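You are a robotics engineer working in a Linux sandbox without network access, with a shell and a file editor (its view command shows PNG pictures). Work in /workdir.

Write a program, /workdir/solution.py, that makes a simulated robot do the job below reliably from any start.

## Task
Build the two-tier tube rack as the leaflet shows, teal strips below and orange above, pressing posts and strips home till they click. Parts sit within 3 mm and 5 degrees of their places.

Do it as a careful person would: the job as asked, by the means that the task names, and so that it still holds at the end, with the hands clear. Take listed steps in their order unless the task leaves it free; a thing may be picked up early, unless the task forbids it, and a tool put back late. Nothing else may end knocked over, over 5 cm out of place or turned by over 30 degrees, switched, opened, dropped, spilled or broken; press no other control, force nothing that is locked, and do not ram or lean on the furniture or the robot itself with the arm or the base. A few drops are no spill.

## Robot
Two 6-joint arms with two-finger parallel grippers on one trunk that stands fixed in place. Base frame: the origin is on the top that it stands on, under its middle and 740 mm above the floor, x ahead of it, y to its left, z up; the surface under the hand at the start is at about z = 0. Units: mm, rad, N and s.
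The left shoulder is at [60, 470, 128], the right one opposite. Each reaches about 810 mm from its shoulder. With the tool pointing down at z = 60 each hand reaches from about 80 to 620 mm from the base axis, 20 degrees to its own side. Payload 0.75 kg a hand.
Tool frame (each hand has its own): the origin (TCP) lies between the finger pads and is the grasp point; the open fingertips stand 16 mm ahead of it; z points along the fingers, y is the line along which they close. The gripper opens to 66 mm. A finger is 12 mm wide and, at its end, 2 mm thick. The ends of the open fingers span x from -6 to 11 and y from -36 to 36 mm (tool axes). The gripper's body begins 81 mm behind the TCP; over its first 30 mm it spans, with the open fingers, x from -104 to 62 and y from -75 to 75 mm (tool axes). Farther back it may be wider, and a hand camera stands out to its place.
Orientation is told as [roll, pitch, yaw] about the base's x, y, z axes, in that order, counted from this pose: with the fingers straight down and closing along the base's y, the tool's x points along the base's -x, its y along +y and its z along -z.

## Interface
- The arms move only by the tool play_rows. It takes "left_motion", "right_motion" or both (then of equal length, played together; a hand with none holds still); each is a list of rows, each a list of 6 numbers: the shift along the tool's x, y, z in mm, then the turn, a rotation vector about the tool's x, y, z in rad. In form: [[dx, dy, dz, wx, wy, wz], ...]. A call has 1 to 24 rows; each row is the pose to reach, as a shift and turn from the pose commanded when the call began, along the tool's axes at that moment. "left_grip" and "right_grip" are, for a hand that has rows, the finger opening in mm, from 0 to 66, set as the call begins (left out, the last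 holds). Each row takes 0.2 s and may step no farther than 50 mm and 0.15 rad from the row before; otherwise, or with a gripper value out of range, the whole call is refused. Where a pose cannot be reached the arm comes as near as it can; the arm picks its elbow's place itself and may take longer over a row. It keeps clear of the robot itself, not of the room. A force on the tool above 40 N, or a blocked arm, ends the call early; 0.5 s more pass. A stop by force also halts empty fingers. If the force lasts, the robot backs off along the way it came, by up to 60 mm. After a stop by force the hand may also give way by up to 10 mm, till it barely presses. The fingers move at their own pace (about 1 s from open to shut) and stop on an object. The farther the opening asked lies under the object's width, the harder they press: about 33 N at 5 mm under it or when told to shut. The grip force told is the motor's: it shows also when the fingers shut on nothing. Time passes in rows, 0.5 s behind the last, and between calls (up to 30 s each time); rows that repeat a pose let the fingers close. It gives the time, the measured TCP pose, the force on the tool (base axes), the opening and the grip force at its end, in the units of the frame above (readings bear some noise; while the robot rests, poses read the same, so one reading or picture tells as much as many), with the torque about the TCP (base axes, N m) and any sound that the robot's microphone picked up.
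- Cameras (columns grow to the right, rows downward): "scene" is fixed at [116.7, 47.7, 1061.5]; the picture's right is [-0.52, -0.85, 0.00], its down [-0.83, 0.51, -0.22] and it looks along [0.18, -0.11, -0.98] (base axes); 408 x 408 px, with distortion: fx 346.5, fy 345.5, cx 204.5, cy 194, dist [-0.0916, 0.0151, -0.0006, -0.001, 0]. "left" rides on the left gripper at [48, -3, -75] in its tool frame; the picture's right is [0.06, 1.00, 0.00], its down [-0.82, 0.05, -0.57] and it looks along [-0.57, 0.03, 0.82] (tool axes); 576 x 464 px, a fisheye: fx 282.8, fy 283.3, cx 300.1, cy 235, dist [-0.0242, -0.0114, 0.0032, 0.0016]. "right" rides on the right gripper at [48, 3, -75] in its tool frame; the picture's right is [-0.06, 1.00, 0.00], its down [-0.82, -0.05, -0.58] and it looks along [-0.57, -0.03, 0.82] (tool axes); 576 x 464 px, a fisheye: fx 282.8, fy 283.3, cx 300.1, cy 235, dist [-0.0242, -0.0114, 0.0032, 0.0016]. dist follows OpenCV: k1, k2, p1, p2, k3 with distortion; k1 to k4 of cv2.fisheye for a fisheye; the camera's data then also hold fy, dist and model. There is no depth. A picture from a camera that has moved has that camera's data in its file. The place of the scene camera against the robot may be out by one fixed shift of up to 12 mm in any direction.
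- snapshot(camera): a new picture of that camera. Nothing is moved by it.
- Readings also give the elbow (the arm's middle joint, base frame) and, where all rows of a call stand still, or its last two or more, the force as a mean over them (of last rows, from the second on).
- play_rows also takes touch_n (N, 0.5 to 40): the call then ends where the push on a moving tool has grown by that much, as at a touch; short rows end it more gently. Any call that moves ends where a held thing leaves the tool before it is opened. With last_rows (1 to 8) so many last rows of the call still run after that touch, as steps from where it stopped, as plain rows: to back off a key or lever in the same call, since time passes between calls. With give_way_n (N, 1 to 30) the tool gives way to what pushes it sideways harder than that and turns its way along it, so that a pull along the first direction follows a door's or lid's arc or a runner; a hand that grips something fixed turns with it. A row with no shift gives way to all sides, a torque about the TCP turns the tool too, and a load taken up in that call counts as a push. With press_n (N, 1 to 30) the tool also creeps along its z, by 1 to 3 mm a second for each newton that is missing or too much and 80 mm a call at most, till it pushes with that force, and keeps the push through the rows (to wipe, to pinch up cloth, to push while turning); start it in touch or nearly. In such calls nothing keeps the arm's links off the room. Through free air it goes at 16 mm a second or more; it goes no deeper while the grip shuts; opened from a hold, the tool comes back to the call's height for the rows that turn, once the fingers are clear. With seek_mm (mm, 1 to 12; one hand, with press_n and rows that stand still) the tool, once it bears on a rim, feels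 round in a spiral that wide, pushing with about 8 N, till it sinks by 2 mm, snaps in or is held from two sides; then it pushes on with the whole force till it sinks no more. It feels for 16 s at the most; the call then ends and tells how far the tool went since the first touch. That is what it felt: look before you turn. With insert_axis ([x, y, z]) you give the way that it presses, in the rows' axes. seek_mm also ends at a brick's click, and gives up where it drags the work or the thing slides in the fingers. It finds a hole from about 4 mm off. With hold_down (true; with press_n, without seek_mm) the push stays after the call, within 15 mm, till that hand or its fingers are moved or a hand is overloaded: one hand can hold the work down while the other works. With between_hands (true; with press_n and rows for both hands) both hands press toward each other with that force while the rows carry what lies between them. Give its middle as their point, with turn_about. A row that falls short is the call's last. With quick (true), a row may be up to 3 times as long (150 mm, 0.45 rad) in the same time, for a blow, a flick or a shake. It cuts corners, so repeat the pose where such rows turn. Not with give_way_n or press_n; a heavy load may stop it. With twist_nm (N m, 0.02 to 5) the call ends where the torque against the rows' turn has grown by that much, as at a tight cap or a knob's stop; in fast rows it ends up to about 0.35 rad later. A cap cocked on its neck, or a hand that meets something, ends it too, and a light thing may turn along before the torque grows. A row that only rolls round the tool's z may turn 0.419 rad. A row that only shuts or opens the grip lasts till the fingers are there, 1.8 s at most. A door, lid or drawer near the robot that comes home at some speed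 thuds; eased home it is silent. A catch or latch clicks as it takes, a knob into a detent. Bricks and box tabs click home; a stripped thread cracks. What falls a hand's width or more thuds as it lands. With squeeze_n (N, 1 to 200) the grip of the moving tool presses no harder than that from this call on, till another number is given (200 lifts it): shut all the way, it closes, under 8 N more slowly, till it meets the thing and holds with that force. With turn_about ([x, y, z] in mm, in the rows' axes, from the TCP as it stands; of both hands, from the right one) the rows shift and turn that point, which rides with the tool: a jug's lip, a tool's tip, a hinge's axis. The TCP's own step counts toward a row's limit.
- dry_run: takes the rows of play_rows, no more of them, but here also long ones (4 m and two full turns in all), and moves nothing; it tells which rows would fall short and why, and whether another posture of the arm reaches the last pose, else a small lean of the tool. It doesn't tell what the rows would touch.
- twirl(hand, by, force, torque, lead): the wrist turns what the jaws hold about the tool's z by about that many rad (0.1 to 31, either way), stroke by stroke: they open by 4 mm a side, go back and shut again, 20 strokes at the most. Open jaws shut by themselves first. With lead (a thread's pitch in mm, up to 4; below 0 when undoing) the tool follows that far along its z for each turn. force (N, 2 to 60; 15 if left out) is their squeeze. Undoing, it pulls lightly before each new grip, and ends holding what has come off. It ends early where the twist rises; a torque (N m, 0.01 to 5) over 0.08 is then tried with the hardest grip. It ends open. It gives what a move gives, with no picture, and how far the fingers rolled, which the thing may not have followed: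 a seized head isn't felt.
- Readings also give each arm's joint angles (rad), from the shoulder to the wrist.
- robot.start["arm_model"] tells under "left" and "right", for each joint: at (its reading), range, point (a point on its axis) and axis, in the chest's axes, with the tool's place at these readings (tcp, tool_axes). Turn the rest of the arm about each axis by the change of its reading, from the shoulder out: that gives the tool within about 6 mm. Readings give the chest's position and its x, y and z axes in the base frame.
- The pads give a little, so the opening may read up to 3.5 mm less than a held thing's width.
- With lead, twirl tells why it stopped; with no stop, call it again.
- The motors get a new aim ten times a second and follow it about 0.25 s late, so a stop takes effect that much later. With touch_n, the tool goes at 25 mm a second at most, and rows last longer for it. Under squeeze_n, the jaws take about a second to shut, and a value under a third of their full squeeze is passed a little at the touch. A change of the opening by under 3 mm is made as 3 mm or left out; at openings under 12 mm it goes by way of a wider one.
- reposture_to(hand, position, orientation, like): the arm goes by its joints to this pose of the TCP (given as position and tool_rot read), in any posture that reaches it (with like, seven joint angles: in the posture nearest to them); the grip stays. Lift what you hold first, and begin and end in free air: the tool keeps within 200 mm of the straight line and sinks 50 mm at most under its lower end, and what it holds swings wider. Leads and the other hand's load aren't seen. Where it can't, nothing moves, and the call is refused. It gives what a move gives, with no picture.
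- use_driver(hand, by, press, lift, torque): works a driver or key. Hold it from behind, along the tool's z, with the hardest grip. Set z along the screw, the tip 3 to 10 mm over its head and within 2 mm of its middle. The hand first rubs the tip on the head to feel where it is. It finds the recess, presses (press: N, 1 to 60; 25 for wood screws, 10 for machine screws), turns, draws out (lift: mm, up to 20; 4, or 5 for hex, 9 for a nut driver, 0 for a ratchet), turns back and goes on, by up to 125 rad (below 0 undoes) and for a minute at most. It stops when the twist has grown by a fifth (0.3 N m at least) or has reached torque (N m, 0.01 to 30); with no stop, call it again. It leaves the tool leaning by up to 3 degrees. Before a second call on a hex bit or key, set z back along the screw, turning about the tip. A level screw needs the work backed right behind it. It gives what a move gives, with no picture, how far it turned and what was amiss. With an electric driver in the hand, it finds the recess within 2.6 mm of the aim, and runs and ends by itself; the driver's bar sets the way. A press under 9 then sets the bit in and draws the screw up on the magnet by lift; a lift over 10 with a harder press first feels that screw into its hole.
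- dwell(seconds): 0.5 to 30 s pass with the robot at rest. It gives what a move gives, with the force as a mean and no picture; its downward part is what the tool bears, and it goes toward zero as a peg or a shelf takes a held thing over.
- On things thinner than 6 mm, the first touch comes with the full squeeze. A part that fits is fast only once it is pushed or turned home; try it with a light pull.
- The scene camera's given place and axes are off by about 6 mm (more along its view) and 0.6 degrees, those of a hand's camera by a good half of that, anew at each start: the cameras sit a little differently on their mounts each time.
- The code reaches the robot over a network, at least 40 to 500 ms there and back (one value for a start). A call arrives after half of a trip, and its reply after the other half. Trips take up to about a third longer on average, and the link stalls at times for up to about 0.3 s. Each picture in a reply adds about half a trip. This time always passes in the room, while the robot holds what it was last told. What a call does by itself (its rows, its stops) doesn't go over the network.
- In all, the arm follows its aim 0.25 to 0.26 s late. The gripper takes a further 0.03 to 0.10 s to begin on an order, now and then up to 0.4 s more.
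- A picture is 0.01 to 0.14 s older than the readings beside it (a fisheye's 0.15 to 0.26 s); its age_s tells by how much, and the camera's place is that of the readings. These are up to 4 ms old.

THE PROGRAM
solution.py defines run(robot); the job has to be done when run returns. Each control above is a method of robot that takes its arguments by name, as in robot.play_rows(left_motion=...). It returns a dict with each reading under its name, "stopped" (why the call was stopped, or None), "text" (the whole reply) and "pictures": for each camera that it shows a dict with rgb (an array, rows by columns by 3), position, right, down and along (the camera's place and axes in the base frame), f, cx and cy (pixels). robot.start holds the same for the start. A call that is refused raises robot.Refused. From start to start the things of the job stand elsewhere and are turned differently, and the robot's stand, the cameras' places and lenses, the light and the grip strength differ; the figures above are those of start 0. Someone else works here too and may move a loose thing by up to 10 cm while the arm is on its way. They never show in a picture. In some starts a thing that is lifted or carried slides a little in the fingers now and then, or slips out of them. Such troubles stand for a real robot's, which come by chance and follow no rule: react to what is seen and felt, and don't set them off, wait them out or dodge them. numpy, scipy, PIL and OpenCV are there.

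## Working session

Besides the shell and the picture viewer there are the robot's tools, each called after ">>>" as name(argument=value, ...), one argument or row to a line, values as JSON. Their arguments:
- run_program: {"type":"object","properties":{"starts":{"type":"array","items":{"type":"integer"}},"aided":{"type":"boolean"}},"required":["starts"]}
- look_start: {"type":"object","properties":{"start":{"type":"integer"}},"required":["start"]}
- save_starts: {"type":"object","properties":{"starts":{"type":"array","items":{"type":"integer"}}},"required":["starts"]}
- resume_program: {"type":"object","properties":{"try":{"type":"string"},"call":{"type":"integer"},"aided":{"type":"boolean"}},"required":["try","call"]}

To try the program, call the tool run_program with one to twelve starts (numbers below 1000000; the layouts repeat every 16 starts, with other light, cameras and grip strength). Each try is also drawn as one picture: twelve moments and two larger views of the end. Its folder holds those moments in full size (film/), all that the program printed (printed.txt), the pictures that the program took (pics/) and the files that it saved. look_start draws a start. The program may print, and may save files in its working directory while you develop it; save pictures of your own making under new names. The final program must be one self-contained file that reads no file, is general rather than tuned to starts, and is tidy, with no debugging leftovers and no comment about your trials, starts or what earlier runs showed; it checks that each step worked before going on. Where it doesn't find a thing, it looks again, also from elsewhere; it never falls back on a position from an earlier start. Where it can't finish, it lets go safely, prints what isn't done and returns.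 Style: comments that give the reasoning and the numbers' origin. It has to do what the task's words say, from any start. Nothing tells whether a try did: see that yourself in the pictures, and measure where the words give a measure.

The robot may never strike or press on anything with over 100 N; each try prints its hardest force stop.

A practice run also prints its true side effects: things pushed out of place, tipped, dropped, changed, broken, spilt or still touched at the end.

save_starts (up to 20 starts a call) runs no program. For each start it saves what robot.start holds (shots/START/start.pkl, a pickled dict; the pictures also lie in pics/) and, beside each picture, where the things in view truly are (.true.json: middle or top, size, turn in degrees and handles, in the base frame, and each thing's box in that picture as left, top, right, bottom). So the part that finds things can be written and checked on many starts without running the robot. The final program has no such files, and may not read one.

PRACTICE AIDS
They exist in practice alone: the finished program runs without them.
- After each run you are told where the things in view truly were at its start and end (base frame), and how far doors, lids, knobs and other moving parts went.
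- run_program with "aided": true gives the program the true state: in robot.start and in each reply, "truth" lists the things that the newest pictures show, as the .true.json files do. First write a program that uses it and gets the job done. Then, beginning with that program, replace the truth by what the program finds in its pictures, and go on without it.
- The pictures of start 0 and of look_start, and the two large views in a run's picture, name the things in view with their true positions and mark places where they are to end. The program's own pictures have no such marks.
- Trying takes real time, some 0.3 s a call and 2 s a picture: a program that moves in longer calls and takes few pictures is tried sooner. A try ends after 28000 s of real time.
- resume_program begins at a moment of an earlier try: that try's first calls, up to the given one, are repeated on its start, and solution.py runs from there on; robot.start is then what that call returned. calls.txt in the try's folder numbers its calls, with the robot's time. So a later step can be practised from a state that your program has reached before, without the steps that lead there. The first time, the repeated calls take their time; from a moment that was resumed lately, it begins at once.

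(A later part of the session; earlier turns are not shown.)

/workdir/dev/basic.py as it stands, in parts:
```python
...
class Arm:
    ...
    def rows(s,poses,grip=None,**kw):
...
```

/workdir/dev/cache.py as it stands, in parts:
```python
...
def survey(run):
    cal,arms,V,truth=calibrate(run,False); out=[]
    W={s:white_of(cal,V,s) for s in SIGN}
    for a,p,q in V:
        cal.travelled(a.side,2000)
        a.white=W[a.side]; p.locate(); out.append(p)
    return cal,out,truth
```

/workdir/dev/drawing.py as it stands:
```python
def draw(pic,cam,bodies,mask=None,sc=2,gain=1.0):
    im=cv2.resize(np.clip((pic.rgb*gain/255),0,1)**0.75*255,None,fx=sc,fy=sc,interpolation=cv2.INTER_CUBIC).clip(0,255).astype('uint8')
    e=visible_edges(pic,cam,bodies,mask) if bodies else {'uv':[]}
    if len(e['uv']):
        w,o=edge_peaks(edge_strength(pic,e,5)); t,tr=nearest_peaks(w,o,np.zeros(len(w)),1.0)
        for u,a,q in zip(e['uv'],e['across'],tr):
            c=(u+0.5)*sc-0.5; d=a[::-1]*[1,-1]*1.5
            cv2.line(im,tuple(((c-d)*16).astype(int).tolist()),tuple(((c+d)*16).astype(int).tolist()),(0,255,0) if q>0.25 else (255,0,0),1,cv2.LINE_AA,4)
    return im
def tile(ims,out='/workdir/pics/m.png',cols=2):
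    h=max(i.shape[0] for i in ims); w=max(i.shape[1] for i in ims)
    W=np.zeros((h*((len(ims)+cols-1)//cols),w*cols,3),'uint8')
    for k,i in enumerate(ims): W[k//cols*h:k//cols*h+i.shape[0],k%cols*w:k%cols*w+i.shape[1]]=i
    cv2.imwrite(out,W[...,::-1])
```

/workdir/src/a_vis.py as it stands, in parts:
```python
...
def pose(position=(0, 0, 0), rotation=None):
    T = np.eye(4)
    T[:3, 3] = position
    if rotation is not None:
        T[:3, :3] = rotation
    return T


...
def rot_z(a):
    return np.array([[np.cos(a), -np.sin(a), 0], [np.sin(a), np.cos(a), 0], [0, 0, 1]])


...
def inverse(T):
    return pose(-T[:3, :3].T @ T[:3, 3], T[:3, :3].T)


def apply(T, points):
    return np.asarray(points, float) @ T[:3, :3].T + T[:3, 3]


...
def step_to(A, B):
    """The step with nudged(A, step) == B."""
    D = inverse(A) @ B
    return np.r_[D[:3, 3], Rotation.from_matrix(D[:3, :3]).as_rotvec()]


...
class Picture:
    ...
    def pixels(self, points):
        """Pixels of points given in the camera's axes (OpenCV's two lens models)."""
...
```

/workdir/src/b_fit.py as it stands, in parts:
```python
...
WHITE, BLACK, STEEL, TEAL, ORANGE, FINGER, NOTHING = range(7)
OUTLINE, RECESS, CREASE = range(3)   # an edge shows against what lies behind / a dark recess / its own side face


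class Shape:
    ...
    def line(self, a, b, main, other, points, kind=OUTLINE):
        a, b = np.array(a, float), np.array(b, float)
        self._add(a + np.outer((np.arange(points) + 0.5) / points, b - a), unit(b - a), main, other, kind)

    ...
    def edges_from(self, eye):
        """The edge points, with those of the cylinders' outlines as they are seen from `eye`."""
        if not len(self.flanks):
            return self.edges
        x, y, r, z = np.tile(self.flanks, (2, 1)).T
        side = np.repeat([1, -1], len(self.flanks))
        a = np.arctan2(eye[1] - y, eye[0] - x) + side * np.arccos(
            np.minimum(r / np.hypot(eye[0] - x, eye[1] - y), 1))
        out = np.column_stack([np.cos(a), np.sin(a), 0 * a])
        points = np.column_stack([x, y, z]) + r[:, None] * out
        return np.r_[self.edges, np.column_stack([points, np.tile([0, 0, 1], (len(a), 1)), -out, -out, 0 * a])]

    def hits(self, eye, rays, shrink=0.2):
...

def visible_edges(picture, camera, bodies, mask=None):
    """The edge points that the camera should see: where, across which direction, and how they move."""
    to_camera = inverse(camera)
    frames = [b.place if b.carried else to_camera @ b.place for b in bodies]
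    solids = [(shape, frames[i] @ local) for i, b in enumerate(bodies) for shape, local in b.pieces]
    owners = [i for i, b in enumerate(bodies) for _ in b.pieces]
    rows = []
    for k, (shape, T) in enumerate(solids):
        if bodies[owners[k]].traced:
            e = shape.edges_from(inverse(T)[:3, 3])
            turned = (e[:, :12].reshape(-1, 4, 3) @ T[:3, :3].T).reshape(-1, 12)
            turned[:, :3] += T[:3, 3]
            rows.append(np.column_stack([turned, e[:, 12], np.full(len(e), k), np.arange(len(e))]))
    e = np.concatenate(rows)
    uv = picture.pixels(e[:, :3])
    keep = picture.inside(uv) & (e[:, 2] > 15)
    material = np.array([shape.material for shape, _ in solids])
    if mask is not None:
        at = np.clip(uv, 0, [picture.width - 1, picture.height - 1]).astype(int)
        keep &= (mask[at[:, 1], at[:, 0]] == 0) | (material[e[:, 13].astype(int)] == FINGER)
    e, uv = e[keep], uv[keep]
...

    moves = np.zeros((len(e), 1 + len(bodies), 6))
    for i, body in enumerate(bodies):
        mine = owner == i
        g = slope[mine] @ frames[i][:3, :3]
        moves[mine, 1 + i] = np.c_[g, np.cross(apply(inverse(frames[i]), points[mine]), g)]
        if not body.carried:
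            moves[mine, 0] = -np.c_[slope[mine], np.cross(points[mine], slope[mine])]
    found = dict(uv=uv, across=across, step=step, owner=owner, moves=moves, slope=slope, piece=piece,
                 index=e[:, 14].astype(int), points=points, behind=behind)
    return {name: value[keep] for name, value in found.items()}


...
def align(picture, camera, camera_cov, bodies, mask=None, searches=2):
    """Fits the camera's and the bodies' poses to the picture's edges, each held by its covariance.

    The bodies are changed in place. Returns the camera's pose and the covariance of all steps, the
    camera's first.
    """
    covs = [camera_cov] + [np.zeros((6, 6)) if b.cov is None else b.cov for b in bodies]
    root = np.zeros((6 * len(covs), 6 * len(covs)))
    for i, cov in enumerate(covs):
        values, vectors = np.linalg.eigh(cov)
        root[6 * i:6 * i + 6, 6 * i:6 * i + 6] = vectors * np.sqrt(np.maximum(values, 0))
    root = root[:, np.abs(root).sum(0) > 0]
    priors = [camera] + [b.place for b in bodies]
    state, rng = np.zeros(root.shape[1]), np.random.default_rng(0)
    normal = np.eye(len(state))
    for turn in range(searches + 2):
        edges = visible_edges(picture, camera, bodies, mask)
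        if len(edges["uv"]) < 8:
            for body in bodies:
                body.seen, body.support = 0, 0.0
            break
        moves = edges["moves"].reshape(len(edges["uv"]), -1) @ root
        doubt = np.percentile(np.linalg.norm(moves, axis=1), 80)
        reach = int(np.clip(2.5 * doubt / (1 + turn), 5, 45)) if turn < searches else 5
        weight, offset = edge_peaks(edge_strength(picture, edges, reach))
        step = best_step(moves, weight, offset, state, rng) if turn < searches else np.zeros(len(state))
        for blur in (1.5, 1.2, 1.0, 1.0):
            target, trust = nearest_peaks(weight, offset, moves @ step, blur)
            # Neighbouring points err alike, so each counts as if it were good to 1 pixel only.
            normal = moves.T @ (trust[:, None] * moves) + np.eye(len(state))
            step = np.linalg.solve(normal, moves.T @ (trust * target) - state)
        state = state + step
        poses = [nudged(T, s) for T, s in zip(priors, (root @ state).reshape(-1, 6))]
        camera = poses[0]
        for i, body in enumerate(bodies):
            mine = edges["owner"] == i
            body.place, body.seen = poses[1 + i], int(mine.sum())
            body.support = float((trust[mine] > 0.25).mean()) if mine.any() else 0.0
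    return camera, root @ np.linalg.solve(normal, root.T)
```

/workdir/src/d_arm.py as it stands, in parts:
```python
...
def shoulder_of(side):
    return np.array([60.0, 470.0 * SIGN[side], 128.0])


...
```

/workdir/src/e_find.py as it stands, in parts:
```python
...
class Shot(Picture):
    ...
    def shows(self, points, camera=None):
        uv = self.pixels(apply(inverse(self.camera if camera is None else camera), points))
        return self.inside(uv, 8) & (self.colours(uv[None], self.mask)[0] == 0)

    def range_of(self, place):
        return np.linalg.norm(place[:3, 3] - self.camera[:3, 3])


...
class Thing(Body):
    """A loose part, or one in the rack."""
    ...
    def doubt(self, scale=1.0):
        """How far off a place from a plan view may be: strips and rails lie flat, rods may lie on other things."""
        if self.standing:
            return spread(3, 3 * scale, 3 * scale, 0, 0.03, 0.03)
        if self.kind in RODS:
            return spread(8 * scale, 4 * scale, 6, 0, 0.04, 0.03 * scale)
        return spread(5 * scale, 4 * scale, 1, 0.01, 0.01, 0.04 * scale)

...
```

```bash
cd /workdir; cat src/e_find.py; cat dev/env.py dev/trace.py dev/x1.py dev/t_base.py dev/cache.py dev/t3.py dev/build.py dev/mont.py
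```

```text
# ---------------------------------------------------------------- finding things on the table

CELL = 2.0      # mm a pixel in a plan view
GROUND = np.stack(np.meshgrid(np.arange(-60, 760, CELL), np.arange(-780, 560, CELL), indexing="ij"), -1)


class Shot(Picture):
    """A hand camera's picture with its fingers masked; the arm's calibration gives `camera` and `cov`."""

    def __init__(self, data, arm):
        super().__init__(data)
        self.arm, self.q = arm, arm.q
        self.mask = finger_mask(self, arm.mount, arm.opening)
        self.locate()

    def locate(self):
        self.camera = self.arm.true_pose(self.q) @ self.arm.mount
        self.cov = self.arm.calibration.camera_cov(self.arm, self.q, False)

    @property
    def white(self):
        return self.arm.white

    def shows(self, points, camera=None):
        uv = self.pixels(apply(inverse(self.camera if camera is None else camera), points))
        return self.inside(uv, 8) & (self.colours(uv[None], self.mask)[0] == 0)

    def range_of(self, place):
        return np.linalg.norm(place[:3, 3] - self.camera[:3, 3])


class PlanView:
    """A picture laid out on a level plane as (log brightness, log red/green, log blue/green)."""

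    def __init__(self, picture, height):
        camera, white, self.height = picture.camera, picture.white, height
        points = np.dstack([GROUND, np.full(GROUND.shape[:2], float(height))])
        uv = picture.pixels(apply(inverse(camera), points))
        # Beyond 55 degrees from the vertical, things hide each other and a pixel covers several mm.
        steep = np.linalg.norm(GROUND - camera[:2, 3], axis=-1) < 1.43 * (camera[2, 3] - height)
        valid = picture.inside(uv) & steep & (picture.colours(uv, picture.mask) == 0)
        r, g, b = np.moveaxis(np.log(picture.colours(uv, picture.rgb) + 8), -1, 0)
        top, left, rows, columns = np.array(cv2.boundingRect(valid.astype(np.uint8)))[[1, 0, 3, 2]]
        self.crop = np.s_[top:top + max(rows, 1), left:left + max(columns, 1)]
        self.image = np.dstack([(r + g + b) / 3, r - g - white[0], b - g - white[1], valid])[self.crop].astype(np.float32)
        self.corner = GROUND[top, left]

    def turned(self, angle):
        """The view resampled with its rows running along `angle`, and the map from (row, column) to base x, y."""
        axes = np.array([[-np.sin(angle), np.cos(angle)], [np.cos(angle), np.sin(angle)]]).T
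        size = np.ceil(np.abs(axes.T) @ self.image.shape[:2]).astype(int) + 2
        shift = np.array(self.image.shape[:2]) / 2 - axes @ size / 2
        warp = np.column_stack([axes, shift])[::-1][:, [1, 0, 2]]
        image = cv2.warpAffine(self.image, warp, tuple(size[::-1].tolist()),
                               flags=cv2.INTER_LINEAR | cv2.WARP_INVERSE_MAP)
        return image, np.column_stack([CELL * axes, self.corner + CELL * shift])


def box_mean(image, along, across):
    return cv2.blur(image, (int(along / CELL) | 1, int(across / CELL) | 1), borderType=cv2.BORDER_CONSTANT)


def both_sides(image, distance, axis=0):
    return np.roll(image, int(distance / CELL), axis), np.roll(image, -int(distance / CELL), axis)


def ramp(x, low, high):
    return np.clip((x - low) / (high - low), 0, 1)


def best_peaks(score, to_base, angle, least):
    rows, columns = np.nonzero((score > least) & (score == cv2.dilate(score, np.ones((9, 31), np.uint8))))
    return [(score[r, c], to_base @ [r, c, 1], angle) for r, c in zip(rows, columns)]


def find_plates(view):
    """Places where a bright plate lies between two dark rails, the likeliest first."""
    found = []
    for angle in np.arange(0, np.pi, np.pi / 36):
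        image, to_base = view.turned(angle)
        valid = (image[..., 3] > 0.99).astype(np.float32)

        def level(along, across):
            seen = box_mean(valid, along, across)
            return np.where(seen > 0.3, box_mean(image[..., 0] * valid, along, across) / (seen + 1e-6), np.nan)

        rails = np.fmax(*both_sides(level(16, 170), RAIL_X, 1))
        rims = np.fmin(*both_sides(level(150, 24), 86))
        beyond = np.fmax(*both_sides(level(150, 20), 122))
        middle = level(150, 150)
        score = np.minimum(middle, rims) - rails + 1.5 * np.minimum(rims - beyond, 0.5)
        found += best_peaks(np.nan_to_num(score).astype(np.float32), to_base, angle, 0.5)
    return [pose((*xy, 0), rot_z(angle)) for _, xy, angle in sorted(found, key=lambda f: -f[0])]


def bar_evidence(image, kind):
    """How much each pixel looks like the middle line of such a part lying along the rows, from 0 to 1.

    Against the white plate, the table has red/green -0.06 and blue/green -0.07, wood 0.25 and -0.5,
    steel 0 and 0.04; the strips' red/green is beyond 0.6 either way; a rail is half as bright as the table.
    """
    core = box_mean(image, 10, 6)
    light, red, blue = core[..., 0], core[..., 1], core[..., 2]
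    if kind in RODS:
        sides = [np.max([ramp(blue - s[..., 2], 0.02, 0.07), ramp(np.abs(red - s[..., 1]), 0.12, 0.25),
                         ramp(np.abs(light - s[..., 0]), 0.15, 0.35) * ramp(blue, -0.03, 0.01)], axis=0)
                 for s in both_sides(core, 12)]
        around = np.minimum(*both_sides(light, 22))
        return (np.minimum(*sides) * ramp(blue, -0.12, -0.04) * ramp(np.abs(red), 0.25, 0.12)
                * ramp(light - around, -0.6, -0.35))
    if kind == "rail":
        wide = box_mean(image[..., 0], 14, 18)
        return ramp(np.minimum(*both_sides(light, 22)) - wide, 0.15, 0.5) * ramp(np.abs(red), 0.25, 0.12)
    coloured = ramp(image[..., 1] * (1 if kind == "orange strip" else -1), 0.42, 0.6)
    return box_mean(coloured, 2, 18) - np.minimum(*both_sides(box_mean(coloured, 2, 6), 20))


def find_bars(view, kinds):
    """Parts lying flat: (score, kind, place). A part scores by the share of its length that shows."""
    found = []
    for angle in np.arange(0, np.pi, np.pi / 60):
        image, to_base = view.turned(angle)
        valid = box_mean(image[..., 3], 10, 26) > 0.99
        for kind in kinds:
            evidence, length = bar_evidence(image, kind) * valid, LENGTH[kind]
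            overrun = np.maximum(*both_sides(box_mean(evidence, 24, 2), length / 2 + 16, 1))
            score = box_mean(1.3 * evidence - 0.3 * valid, length, 6) - 0.2 * overrun
            for value, xy, _ in best_peaks(score.astype(np.float32), to_base, angle, 0.33):
                found.append((value, kind, pose((*xy, view.height if kind in RODS else 0), rot_z(angle))))
    return found


def find_post_tops(shots):
    """Standing posts: a dark hole at a post's height that several pictures agree on."""
    votes, views = np.zeros(GROUND.shape[:2]), np.zeros(GROUND.shape[:2])
    for shot in shots:
        view = PlanView(shot, POST_LENGTH + 6)
        light, size = view.image[..., 0], cv2.getStructuringElement(cv2.MORPH_ELLIPSE, (9, 9))
        hole = cv2.morphologyEx(cv2.GaussianBlur(light, (0, 0), 1.0), cv2.MORPH_BLACKHAT, size)
        valid = cv2.erode(view.image[..., 3], size, borderValue=0)
        votes[view.crop] += valid * cv2.GaussianBlur(cv2.dilate(ramp(hole, 0.15, 0.7), np.ones((3, 3))), (0, 0), 0.7)
        views[view.crop] += valid
    score = (votes / (views + 1.2)).astype(np.float32)
    peaks = (score > 0.25) & (score == cv2.dilate(score, np.ones((13, 13), np.uint8)))
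    return [(value, "post", pose((*xy, POST_LENGTH / 2 + 6), rot_y(-np.pi / 2)))
            for value, xy in zip(score[peaks], GROUND[peaks])]


class Thing(Body):
    """A loose part, or one in the rack."""

    def __init__(self, kind, place, cov=None):
        super().__init__(PIECES[kind], place, cov)
        self.kind, self.length = kind, LENGTH[kind]

    @property
    def standing(self):
        return abs(self.place[2, 0]) > 0.8

    def line(self, count=2):
        return apply(self.place, np.outer(np.linspace(-0.5, 0.5, count), X * self.length))

    def doubt(self, scale=1.0):
        """How far off a place from a plan view may be: strips and rails lie flat, rods may lie on other things."""
        if self.standing:
            return spread(3, 3 * scale, 3 * scale, 0, 0.03, 0.03)
        if self.kind in RODS:
            return spread(8 * scale, 4 * scale, 6, 0, 0.04, 0.03 * scale)
        return spread(5 * scale, 4 * scale, 1, 0.01, 0.01, 0.04 * scale)

    def overlaps(self, other, gap):
        """Whether a good part of this thing lies within `gap` of the other's middle line."""
        points = apply(inverse(other.place), self.line(9))
        off = np.hypot(np.maximum(np.abs(points[:, 0]) - other.length / 2, 0), points[:, 1])
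        if self.standing:
            off = np.linalg.norm((self.line(9) - other.place[:3, 3])[:, :2], axis=1)
        return (off < gap).mean() > 0.4

    def fit(self, shots, others=()):
        """Refines the pose picture by picture, the fullest view first; gives the share of edges found."""
        shares = [shot.shows(self.line(7)).mean() / shot.range_of(self.place) for shot in shots]
        seen = found = 0
        hiding = [Body(other.pieces, other.place, traced=False) for other in others]
        for i in np.argsort(shares)[::-1][:4]:
            if shares[i] > 0.5 * max(shares):
                _, cov = align(shots[i], shots[i].camera, shots[i].cov, [self] + hiding, shots[i].mask)
                self.cov = cov[6:12, 6:12]
                seen, found = seen + self.seen, found + self.seen * self.support
        self.seen, self.support = seen, found / max(seen, 1)
        return self.support
import glob,pickle,sys,json,time
for _f in sorted(glob.glob('/workdir/src/*.py')): exec(compile(open(_f).read(),_f,'exec'))
np.set_printoptions(precision=2,suppress=True,linewidth=170)
exec(open('/workdir/dev/drawing.py').read())
def load_log(run):
    L=[]
    with open(run+'/log.pkl','rb') as f:
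        while True:
            try: L.append(pickle.load(f))
            except Exception: break
    return L
def unpack(p):
    p=dict(p); p['rgb']=cv2.imdecode(p['rgb'],1); return p


# ---- development only: record all calls
import pickle as _pickle
class _Recorder:
    def __init__(s,robot):
        s._r=robot; s._f=open('log.pkl','wb'); s.Refused=robot.Refused; s.start=robot.start; s.n=0; s._save('start',{},robot.start)
    def _save(s,name,kw,r):
        r=dict(r)
        if r.get('pictures'): r['pictures']={k:dict(v,rgb=cv2.imencode('.png',np.asarray(v['rgb']))[1]) for k,v in r['pictures'].items()}
        _pickle.dump((name,kw,r),s._f); s._f.flush()
    def __getattr__(s,name):
        def call(**kw):
            r=getattr(s._r,name)(**kw); s.n+=1; s._save(name,kw,r)
            if r.get('stopped') or 'out of reach' in r.get('text',''): print('  #',s.n,'STOP',r.get('stopped'),[l for l in r['text'].split('\n') if 'reach' in l or 'stop' in l])
            return r
        return call
_run=run
def run(robot):
    _run(_Recorder(robot))

def tool(az,tilt,roll=0): return rot_z(az)@rot_y(-tilt)@rot_x(roll)@DOWN
def view(a,target,az,dist):
    target=np.r_[target[:2],0.]; u=unit((target-a.shoulder)*[1,1,0]); best=None
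    for lean in np.arange(0.0,0.9,0.06):
        R=rot_vec(lean*np.cross(u,Z))@tool(az,0.05)
        T=pose(target-dist*R@[-0.17,0,0.985]-R@a.mount[:3,3],R)
        if in_range(a.joints(T)): return a.joints(T)
    print('no view',target,az)
def run(robot):
    cal=Calibration(); arms={s:Arm(robot,s,cal) for s in SIGN}
    for s,a in arms.items():
        a.find_fingers(Picture(robot.start['pictures'][s])); a.take_command()
    park=lambda a: a.joints(pose((215,430*SIGN[a.side],330),tool(-0.25*SIGN[a.side],0)))
    for a in arms.values(): a.swing(park(a))
    base=[t for t in robot.start['truth'] if 'base' in t['name']]
    c=np.array(base[0]['centre'] if base else [350,-30,0],float); c[2]=0
    for s,a in arms.items():
        k=SIGN[s]
        d=c-a.shoulder; az=np.arctan2(d[1],d[0])
        V=[((350,-30),-1.0*k,420),(c,az+0.9*k,290),(c,az-0.9*k,290),((370,80*k),-1.57*k,400),((370,330*k),-1.57*k,400),((170,230*k),0,400),((350,230*k),0,400),((540,230*k),0,400)]
        if k<0: V+=[((520,-440),0,400),((400,-470),-1.57,400),((250,-440),0,400)]
        for t,z,dist in V:
            q=view(a,t,z,dist)
            if q is not None: a.swing(q,hold=1); a.snapshot()
        a.swing(park(a))
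exec(open('/workdir/dev/env.py').read())
def views(run):
    L=load_log(run)
    class R: start=dict(L[0][2],pictures={k:unpack(v) for k,v in L[0][2]['pictures'].items()})
    cal=Calibration(); arms={s:Arm(R,s,cal) for s in SIGN}
    for s,a in arms.items(): a.find_fingers(Picture(R.start['pictures'][s]))
    V=[]; truth={}
    for n,kw,r in L:
        for t in r.get('truth') or []: truth[(t['name'],tuple(t['centre']))]=t
        if n=='snapshot':
            a=arms[kw['camera']]; a.note(last); p=Shot(unpack(r['pictures'][a.side]),a); V.append((a,p,a.q))
        else: last=r
    return cal,arms,V,list(truth.values())
def calibrate(run,verbose=True):
    cal,arms,V,truth=views(run); tb=[t for t in truth if 'base' in t['name']][0]
    out=[]; lastq={}
    for i,(a,p,q) in enumerate(V):
        if a.side in lastq: cal.travelled(a.side,np.abs(q-lastq[a.side])@[400,500,400,150,200,150])
        lastq[a.side]=q
        cam=a.true_pose(q)@a.mount
        if i==0:
            t0=time.time(); F=find_plates(PlanView(p,15)); 
            if verbose: print('plates',len(F),[(f[:2,3].round(),round(np.degrees(np.arctan2(f[1,0],f[0,0])))) for f in F[:2]],round(time.time()-t0,2))
            cal.set_rack(F[0],(25,25,0.1))
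            b=Body(BASE,cal.rack); c2,C=align(p,cam,cal.camera_cov(a,q,True)*0.3,[b],p.mask,3)
        b=Body(BASE,cal.rack); c2,C=align(p,cam,cal.camera_cov(a,q,True),[b],p.mask,3)
        s=step_to(cam,c2); out.append(f'{b.seen}:{b.support:.2f}:{np.linalg.norm(s[:3]):.0f}')
        if b.seen>80 and b.support>0.55: cal.learn(a,q,c2,C[:6,:6])
    if verbose: print(run[-2:],' '.join(out)); print('   rack',cal.state[36:38],np.degrees(cal.state[38]).round(1),tb['centre'],tb['yaw'],np.degrees(cal.offsets('left')),np.degrees(cal.offsets('right')))
    return cal,arms,V,truth
if __name__=='__main__':
    for run in sorted(glob.glob('runs/009_*')): calibrate(run)
__name__='x'; exec(open('/workdir/dev/t_base.py').read())
import os
def white_of(cal,V,side):
    W=[]
    for a,p,q in V:
        if a.side!=side: continue
        g=np.stack(np.meshgrid(np.linspace(-70,70,8),np.linspace(-80,80,8),[6.]),-1).reshape(1,-1,3)
        uv=p.pixels(apply(inverse(a.true_pose(q)@a.mount)@cal.rack,g)); ok=p.inside(uv)&(p.colours(uv,p.mask)==0); c=np.log(p.colours(uv)[ok]+8)
        W+=list(c[c.max(1)<5.5])
    W=np.array(W); return np.median(W[:,[0,2]]-W[:,[1]],0)
def survey(run):
    cal,arms,V,truth=calibrate(run,False); out=[]
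    W={s:white_of(cal,V,s) for s in SIGN}
    for a,p,q in V:
        cal.travelled(a.side,2000)
        a.white=W[a.side]; p.locate(); out.append(p)
    return cal,out,truth
exec(open('/workdir/dev/cache.py').read())
cv2.setNumThreads(1)
for st in sys.argv[1:]:
    cal,S,truth=survey(f'runs/009_start{st}'); t0=time.time()
    U=[s for i,s in enumerate(S) if i not in (1,2,9,10)]
    C=[]
    for s in U: C+=find_bars(PlanView(s,12),['tube','teal strip','orange strip','rail'])
    C+=find_post_tops(U); C.sort(key=lambda c:-c[0]); t1=time.time()
    things=[]
    for sc,k,pl in C:
        t=Thing(k,pl)
        if any(o.kind==k and t.overlaps(o,16) for o in things): continue
        if abs(apply(inverse(cal.rack),pl[:3,3])[:2]).max()<125: continue
        t.score=sc; t.cov=t.doubt()
        if k=='rail':
            u=Thing(k,pl@pose(rotation=rot_z(np.pi)),t.doubt()); u.score=sc; t.fit(U); u.fit(U); t.alt=u.support; u.alt=t.support
            if u.support>t.support: t=u
        else: t.fit(U)
        if any(o.kind==k and t.overlaps(o,10) for o in things): continue
        things.append(t)
    print('==',st,round(t1-t0,1),round(time.time()-t1,1))
    for k in PIECES:
        T=[t for t in truth if k in t['name']]; out=[]; used=set()
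        for t in things:
            if t.kind!=k: continue
            s=f'{t.score:.2f}/{t.support:.2f}'
            d=[np.linalg.norm(t.place[:2,3]-x['centre'][:2]) for x in T]
            if d and min(d)<20:
                x=T[int(np.argmin(d))]; used.add(int(np.argmin(d)))
                if k=='rail': s+=f'({t.alt:.2f} yaw {(np.degrees(np.arctan2(t.place[1,0],t.place[0,0]))-x["yaw"])%360:.0f})'
                if min(d)>9 or (k!='rail' and abs(t.place[2,3]-x['centre'][2])>4): s+=str((t.place[:3,3]-x['centre']).round())
            else: s='?'+s+str(t.place[:3,3].astype(int))
            out.append(s)
        print(' ',k,' '.join(out),'MISSED' if len(used)<len(T) else '',[x['centre'] for i,x in enumerate(T) if i not in used] or '')
import sys,glob
# python3 dev/build.py [extra files...] -> solution.py
parts=sorted(glob.glob('/workdir/src/*.py'))+sys.argv[1:]
open('/workdir/solution.py','w').write(''.join(open(p).read() for p in parts))
compile(open('/workdir/solution.py').read(),'solution.py','exec')
import sys
from PIL import Image, ImageDraw
def mont(files,out,scale=1.5,cols=2,crop=None):
    ims=[Image.open(f).convert('RGB') for f in files]
    if crop: ims=[i.crop(crop) for i in ims]
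    w=int(max(i.width for i in ims)*scale);h=int(max(i.height for i in ims)*scale)
    W=Image.new('RGB',(w*cols,h*((len(ims)+cols-1)//cols)))
    for k,i in enumerate(ims):
        j=i.resize((int(i.width*scale),int(i.height*scale)),Image.LANCZOS)
        ImageDraw.Draw(j).text((3,3),files[k].split('/')[-1],fill=(255,255,0))
        W.paste(j,((k%cols)*w,(k//cols)*h))
    W.save(out)
if __name__=='__main__':
    import argparse
    a=argparse.ArgumentParser(); a.add_argument('files',nargs='+'); a.add_argument('-o',default='/workdir/pics/m.png'); a.add_argument('-s',type=float,default=1.5); a.add_argument('-c',type=int,default=2); a.add_argument('--crop',type=int,nargs=4)
    a=a.parse_args(); mont(a.files,a.o,a.s,a.c,a.crop)
```

```bash
cd /workdir; cat > dev/lay.py <<'E'
exec(open('/workdir/dev/env.py').read())
def truth_of(n):
    T={}
    for f in glob.glob(f'/workdir/shots/{n}/**/*.true.json',recursive=True):
        d=json.load(open(f)); d=d if isinstance(d,list) else d.get('things',d)
        for t in d: T[t['name'],tuple(t['centre'])]=t
    return list(T.values())
if __name__=='__main__':
  for n in range(16):
    T=truth_of(n); b=[t for t in T if 'base' in t['name']][0]
    if n==0: print(b,[t for t in T if 'tube' in t['name']][0])
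    R=pose((*b['centre'][:2],0),rot_z(np.radians(b['yaw'])))
    S=apply(R,[(a*105,c*87,0) for a in (1,-1) for c in (1,-1)])
    rails=apply(R,[(105,0,0),(-105,0,0)])
    d=lambda P,s: np.sort(np.linalg.norm((P-shoulder_of(s))[:,:2],axis=1)).astype(int)
    print(n,b['centre'][:2],round(b['yaw']),'sock R',d(S,'right'),'L',d(S,'left'),'rail R',d(rails,'right'),'L',d(rails,'left'),'loose rails',[np.array(t['centre'][:2]).astype(int).tolist() for t in T if 'rail' in t['name']])
E
python3 dev/lay.py
```

```text
{'name': 'white rack base', 'centre': [405.0, -16.0, 20.0], 'size': [244.0, 208.0, 40.0], 'yaw': 175.0, 'tilt': 0, 'foot_top_z': [0.0, 40.0], 'box': [161, 98, 367, 305]} {'name': 'long bright tube', 'centre': [161.0, 139.0, 6.0], 'size': [220.0, 12.0, 12.0], 'yaw': -90.0, 'tilt': 0, 'foot_top_z': [0.0, 13.0], 'box': [314, -6, 510, 65]}
0 [405.0, -16.0] 175 sock R [442 568 603 701] L [462 609 613 730] rail R [521 632] L [534 668] loose rails [[431, 222], [430, -260]]
1 [401.0, 17.0] -92 sock R [459 568 648 730] L [430 556 608 703] rail R [509 684] L [489 651] loose rails [[430, 286], [610, -269]]
2 [420.0, 5.0] -93 sock R [460 573 647 731] L [451 581 625 724] rail R [512 685] L [513 671] loose rails [[421, 264], [413, -251]]
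3 [386.0, 9.0] -87 sock R [443 564 624 715] L [429 538 620 700] rail R [499 666] L [479 655] loose rails [[444, 280], [167, -238]]
4 [373.0, -13.0] -87 sock R [417 539 599 690] L [441 543 636 710] rail R [474 640] L [487 668] loose rails [[426, 308], [550, -463]]
5 [366.0, 17.0] -89 sock R [439 550 629 710] L [411 522 601 682] rail R [490 665] L [462 637] loose rails [[439, 262], [436, -264]]
6 [390.0, -97.0] -95 sock R [361 483 546 634] L [520 634 704 792] rail R [418 585] L [573 744] loose rails [[428, 210], [395, -386]]
7 [369.0, -54.0] -86 sock R [381 513 557 654] L [476 567 675 741] rail R [443 601] L [516 703] loose rails [[474, 206], [430, -310]]
8 [355.0, -60.0] -88 sock R [368 493 551 641] L [474 566 672 740] rail R [426 591] L [515 701] loose rails [[392, 230], [436, -346]]
9 [351.0, -16.0] 177 sock R [414 532 578 668] L [437 569 595 698] rail R [495 598] L [515 631] loose rails [[172, 262], [434, -289]]
10 [277.0, 22.0] -1 sock R [421 515 591 661] L [376 486 544 625] rail R [506 586] L [460 553] loose rails [[382, 307], [477, -3]]
11 [351.0, -10.0] -92 sock R [410 513 604 679] L [426 537 615 696] rail R [456 637] L [476 651] loose rails [[107, 206], [430, -260]]
12 [399.0, -14.0] 93 sock R [431 559 608 704] L [456 563 646 726] rail R [491 652] L [504 682] loose rails [[431, 291], [518, -369]]
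13 [410.0, -35.0] -179 sock R [424 574 575 692] L [485 615 642 746] rail R [497 630] L [562 678] loose rails [[409, 220], [430, -260]]
14 [396.0, -1.0] -87 sock R [440 565 619 713] L [443 552 633 714] rail R [499 662] L [493 669] loose rails [[435, 304], [429, -259]]
15 [363.0, -91.0] -94 sock R [349 467 538 621] L [502 609 691 773] rail R [403 574] L [551 728] loose rails [[487, 251], [467, -345]]
```

```bash
cd /workdir; ls runs/009_start17 runs/009_start17/film | head -30; ls shots/1 shots/1/pics; python3 dev/mont.py shots/1/pics/*scene.png shots/6/pics/*scene.png shots/10/pics/*scene.png shots/4/pics/*scene.png -s 1.5 -c 2
```

```text
runs/009_start17:
calls.txt
film
film.png
log.pkl
pics
printed.txt
solution.py

runs/009_start17/film:
00_0s.png
01_5s.png
02_11s.png
03_18s.png
04_23s.png
05_29s.png
06_37s.png
07_45s.png
08_53s.png
09_60s.png
10_68s.png
11_70s.png
shots/1:
pics
start.pkl

shots/1/pics:
000_left.json
000_left.png
000_left.true.json
000_right.json
000_right.png
000_right.true.json
000_scene.json
000_scene.png
000_scene.true.json
```

View /workdir/pics/m.png

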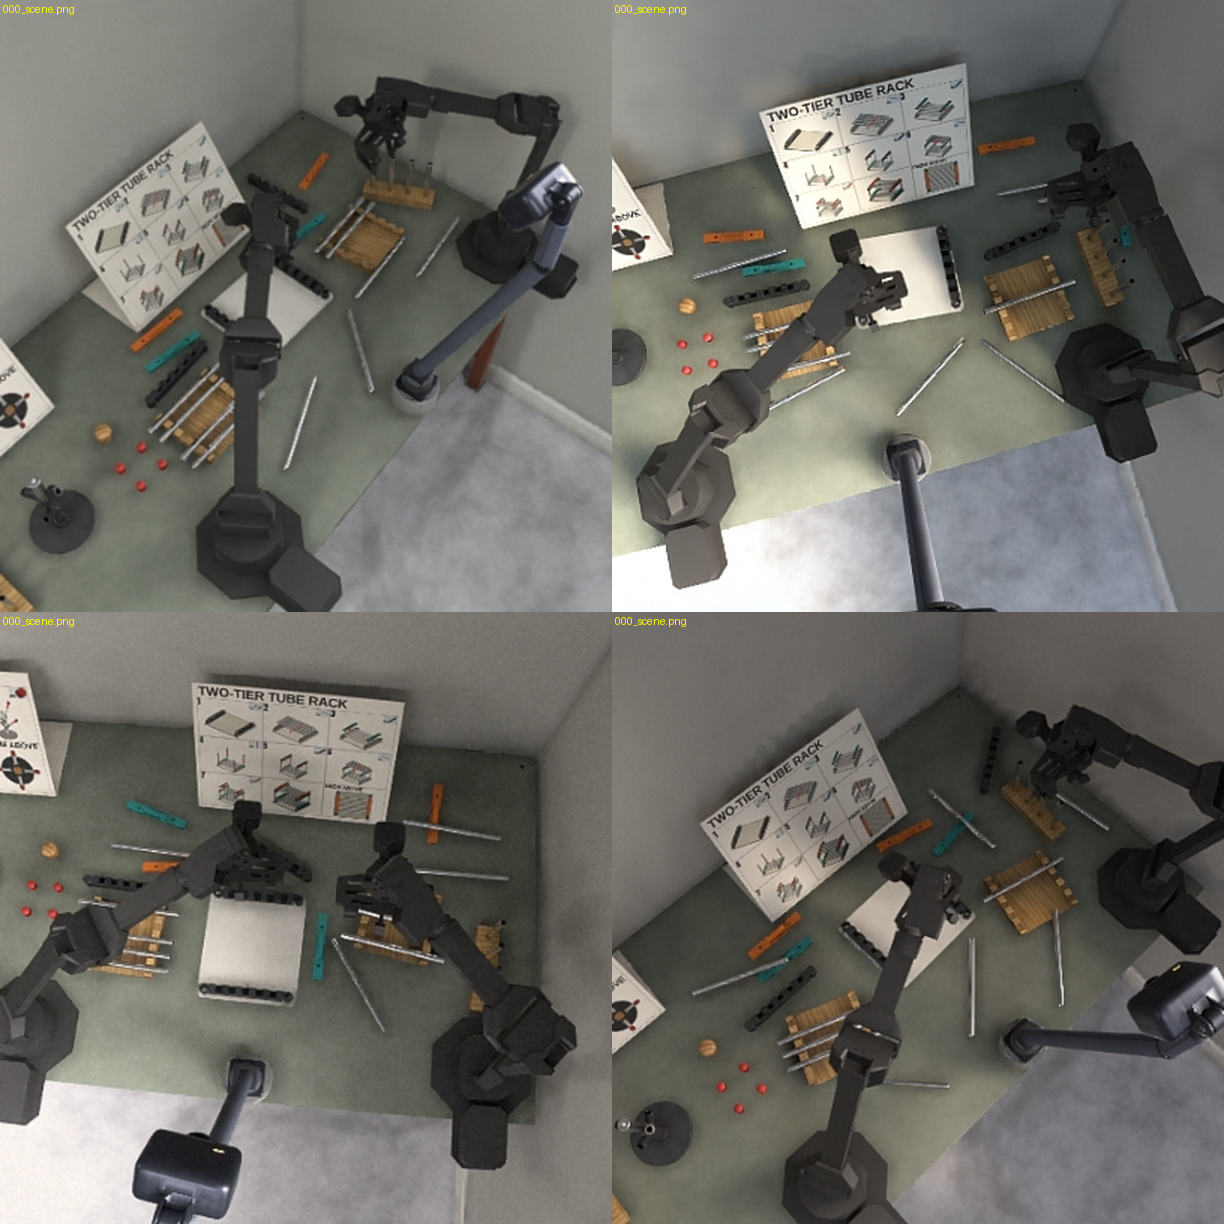

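```bash
cd /workdir; python3 - <<'E'
s=open('src/b_fit.py').read()
s=s.replace('''OUTLINE, RECESS, CREASE = range(3)   # an edge shows against what lies behind / a dark recess / its own side face
''','''# An edge shows against what lies behind, against a dark recess, or against its own side face. A steel flank
# mirrors what lies beside it; what shows is the band that mirrors the room, some 1.2 mm farther in.
OUTLINE, RECESS, CREASE, BAND = range(4)
BAND_INSET, BAND_DOUBT = 1.2, 0.7
''')
s=s.replace('''        return np.r_[self.edges, np.column_stack([points, np.tile([0, 0, 1], (len(a), 1)), -out, -out, 0 * a])]
''','''        kind = np.full(len(a), BAND if self.material == STEEL else OUTLINE)
        return np.r_[self.edges, np.column_stack([points, np.tile([0, 0, 1], (len(a), 1)), -out, -out, kind])]
''')
s=s.replace('''def visible_edges(picture, camera, bodies, mask=None):''','''def visible_edges(picture, camera, bodies, mask=None, inset=BAND_INSET):''')
s=s.replace('''    found = dict(uv=uv, across=across, step=step, owner=owner, moves=moves, slope=slope, piece=piece,
                 index=e[:, 14].astype(int), points=points, behind=behind)
''','''    band = (e[:, 12] == BAND) * np.linalg.norm(slope, axis=1)
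    found = dict(uv=uv + inset * band[:, None] * across, across=across, step=step, owner=owner, piece=piece,
                 moves=np.column_stack([moves.reshape(len(e), 6 + 6 * len(bodies)), band]))
''')
s=s.replace('''            rows.append(np.column_stack([turned, e[:, 12], np.full(len(e), k), np.arange(len(e))]))''','''            rows.append(np.column_stack([turned, e[:, 12], np.full(len(e), k)]))''')
s=s.replace('''    root = np.zeros((6 * len(covs), 6 * len(covs)))
''','''    root = np.diag([0.0] * 6 * len(covs) + [BAND_DOUBT])
''')
s=s.replace('''        edges = visible_edges(picture, camera, bodies, mask)
''','''        edges = visible_edges(picture, camera, bodies, mask, BAND_INSET + root[-1] @ state)
''')
s=s.replace('''        moves = edges["moves"].reshape(len(edges["uv"]), -1) @ root''','''        moves = edges["moves"] @ root''')
s=s.replace('''zip(priors, (root @ state).reshape(-1, 6))]''','''zip(priors, (root[:-1] @ state).reshape(-1, 6))]''')
open('src/b_fit.py','w').write(s)
E
cat dev/drawing.py
cat > dev/t4.py <<'E'
exec(open('/workdir/dev/cache.py').read())
cv2.setNumThreads(1)
for st in sys.argv[1:]:
    cal,S,truth=survey(f'runs/009_start{st}'); rng=np.random.default_rng(0); out=[]
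    for x in truth:
        if 'tube' not in x['name']: continue
        t=Thing('tube',pose((*x['centre'][:2],12),rot_z(np.radians(x['yaw'])))); t.cov=t.doubt(1.5); t.fit(S)
        out.append(f"{x['centre'][2]:.0f}:{t.place[2,3]-x['centre'][2]:+.1f}/{np.degrees(np.arcsin(t.place[2,0])):+.1f}({t.support:.2f})")
    print(st,' '.join(out))
E
time python3 dev/t4.py 17 18 19 20 22 26
```

```text
def draw(pic,cam,bodies,mask=None,sc=2,gain=1.0):
    im=cv2.resize(np.clip((pic.rgb*gain/255),0,1)**0.75*255,None,fx=sc,fy=sc,interpolation=cv2.INTER_CUBIC).clip(0,255).astype('uint8')
    e=visible_edges(pic,cam,bodies,mask) if bodies else {'uv':[]}
    if len(e['uv']):
        w,o=edge_peaks(edge_strength(pic,e,5)); t,tr=nearest_peaks(w,o,np.zeros(len(w)),1.0)
        for u,a,q in zip(e['uv'],e['across'],tr):
            c=(u+0.5)*sc-0.5; d=a[::-1]*[1,-1]*1.5
            cv2.line(im,tuple(((c-d)*16).astype(int).tolist()),tuple(((c+d)*16).astype(int).tolist()),(0,255,0) if q>0.25 else (255,0,0),1,cv2.LINE_AA,4)
    return im
def tile(ims,out='/workdir/pics/m.png',cols=2):
    h=max(i.shape[0] for i in ims); w=max(i.shape[1] for i in ims)
    W=np.zeros((h*((len(ims)+cols-1)//cols),w*cols,3),'uint8')
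    for k,i in enumerate(ims): W[k//cols*h:k//cols*h+i.shape[0],k%cols*w:k%cols*w+i.shape[1]]=i
    cv2.imwrite(out,W[...,::-1])
17 22:-3.6/+0.3(0.85) 22:-5.8/+1.4(0.87) 6:-1.6/+0.1(0.88) 22:-9.4/+0.2(0.85) 22:-8.0/+0.7(0.81) 6:+0.4/+0.3(0.88) 6:+0.5/-0.2(0.88) 6:-0.6/+0.0(0.87) 22:-14.4/+0.1(0.84) 22:-6.8/-1.1(0.88)
18 22:-0.7/+0.0(0.94) 6:+0.3/+0.2(0.88) 21:-9.1/+3.4(0.75) 22:-14.6/-0.6(0.80) 6:+3.8/+0.7(0.84) 10:-0.4/-1.2(0.88) 22:-6.1/-1.7(0.79) 6:+1.2/+0.2(0.84) 22:-8.5/-0.2(0.79) 19:-2.6/-5.6(0.90)
19 22:-0.9/-0.0(0.89) 11:-1.7/+2.4(0.94) 22:-4.9/-0.2(0.89) 6:+0.7/+0.3(0.91) 22:-1.6/-0.2(0.93) 22:-14.6/+0.3(0.77) 22:-3.2/-0.2(0.91) 22:-0.1/-0.1(0.93) 6:-0.9/-0.0(0.92) 6:+0.8/+0.1(0.89)
20 6:+2.2/-0.0(0.86) 22:-20.8/-0.2(0.65) 22:-12.8/+0.2(0.68) 22:-14.3/-0.4(0.70) 14:+0.5/-4.0(0.88) 9:-0.5/+1.5(0.93) 6:+2.4/+1.3(0.85) 6:-0.7/+0.1(0.88) 22:-13.6/+0.3(0.77) 14:-6.9/+0.8(0.86)
22 22:-7.0/+0.5(0.90) 6:-2.5/-0.3(0.91) 22:-6.9/+1.0(0.81) 22:-2.7/+0.8(0.91) 6:+0.3/-0.3(0.91) 6:+0.1/+0.4(0.88) 11:+0.8/+2.2(0.83) 22:-2.2/+0.4(0.91) 6:+0.5/+0.0(0.88) 6:-0.8/-0.1(0.88)
26 22:-8.2/+0.5(0.84) 22:-8.2/+0.7(0.79) 22:-14.1/+1.6(0.77) 6:-0.2/+0.3(0.92) 22:-1.4/+0.1(0.87) 22:-4.6/-0.4(0.89) 6:+0.2/+0.0(0.87) 22:-2.3/+0.1(0.87) 12:-1.5/+2.2(0.84) 6:-0.3/+0.7(0.93)
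real	0m8.862s
user	0m10.470s
sys	0m0.201s
```

```bash
cd /workdir; cat > dev/t5.py <<'E'
exec(open('/workdir/dev/cache.py').read())
cal,S,truth=survey('runs/009_start20')
X_=[x for x in truth if 'tube' in x['name'] and x['centre'][2]>21]
x=X_[0]; print(X_)
t=Thing('tube',pose((*x['centre'][:2],12),rot_z(np.radians(x['yaw'])))); t.cov=t.doubt(1.5)
shares=[s.shows(t.line(7)).mean()/s.range_of(t.place) for s in S]; ims=[]
for i in np.argsort(shares)[::-1][:4]:
    s=S[i]; cam,cov=align(s,s.camera,s.cov,[t],s.mask); t.cov=cov[6:12,6:12]
    print(i,t.place[:3,3],np.sqrt(np.diag(t.cov))[:3],t.support,step_to(s.camera,cam),s.camera[:3,3])
    im=draw(s,cam,[t],s.mask,3); uv=s.pixels(apply(inverse(cam),t.place[:3,3]))*3
    u,v=np.clip(uv-330,0,[im.shape[1]-660,im.shape[0]-660]).astype(int); ims.append(im[v:v+660,u:u+660])
tile(ims)
E
python3 dev/t5.py
```

```text
[{'name': 'long bright tube', 'centre': [256.0, 292.0, 22.0], 'size': [220.0, 12.0, 12.0], 'yaw': -110.0, 'tilt': 0, 'foot_top_z': [16.0, 28.0]}, {'name': 'long bright tube', 'centre': [286.0, 281.0, 22.0], 'size': [220.0, 12.0, 12.0], 'yaw': -110.0, 'tilt': 0, 'foot_top_z': [16.0, 28.0]}, {'name': 'long bright tube', 'centre': [315.0, 270.0, 22.0], 'size': [220.0, 12.0, 12.0], 'yaw': -110.0, 'tilt': 0, 'foot_top_z': [16.0, 28.0]}, {'name': 'long bright tube', 'centre': [262.0, -276.0, 22.0], 'size': [220.0, 12.0, 12.0], 'yaw': -103.0, 'tilt': 0, 'foot_top_z': [16.0, 28.0]}]
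6 [261.96 302.72   3.67] [1.75 1.85 3.53] 0.8055555555555556 [-0.19  0.18 -0.33  0.    0.    0.  ] [267.73 216.34 386.8 ]
10 [262.83 303.42   0.53] [1.49 1.56 1.72] 0.55 [0.6  0.1  0.08 0.   0.   0.  ] [384.96 -94.96 280.49]
5 [262.75 301.71   0.98] [1.19 1.23 1.57] 0.5368421052631579 [ 1.16 -0.16  0.28 -0.    0.    0.  ] [ 82.28 223.33 394.68]
4 [262.48 301.55   1.22] [1.11 1.04 1.56] 0.6989247311827957 [ 0.39  0.03  0.01  0.   -0.    0.  ] [367.22 413.88 394.88]
```

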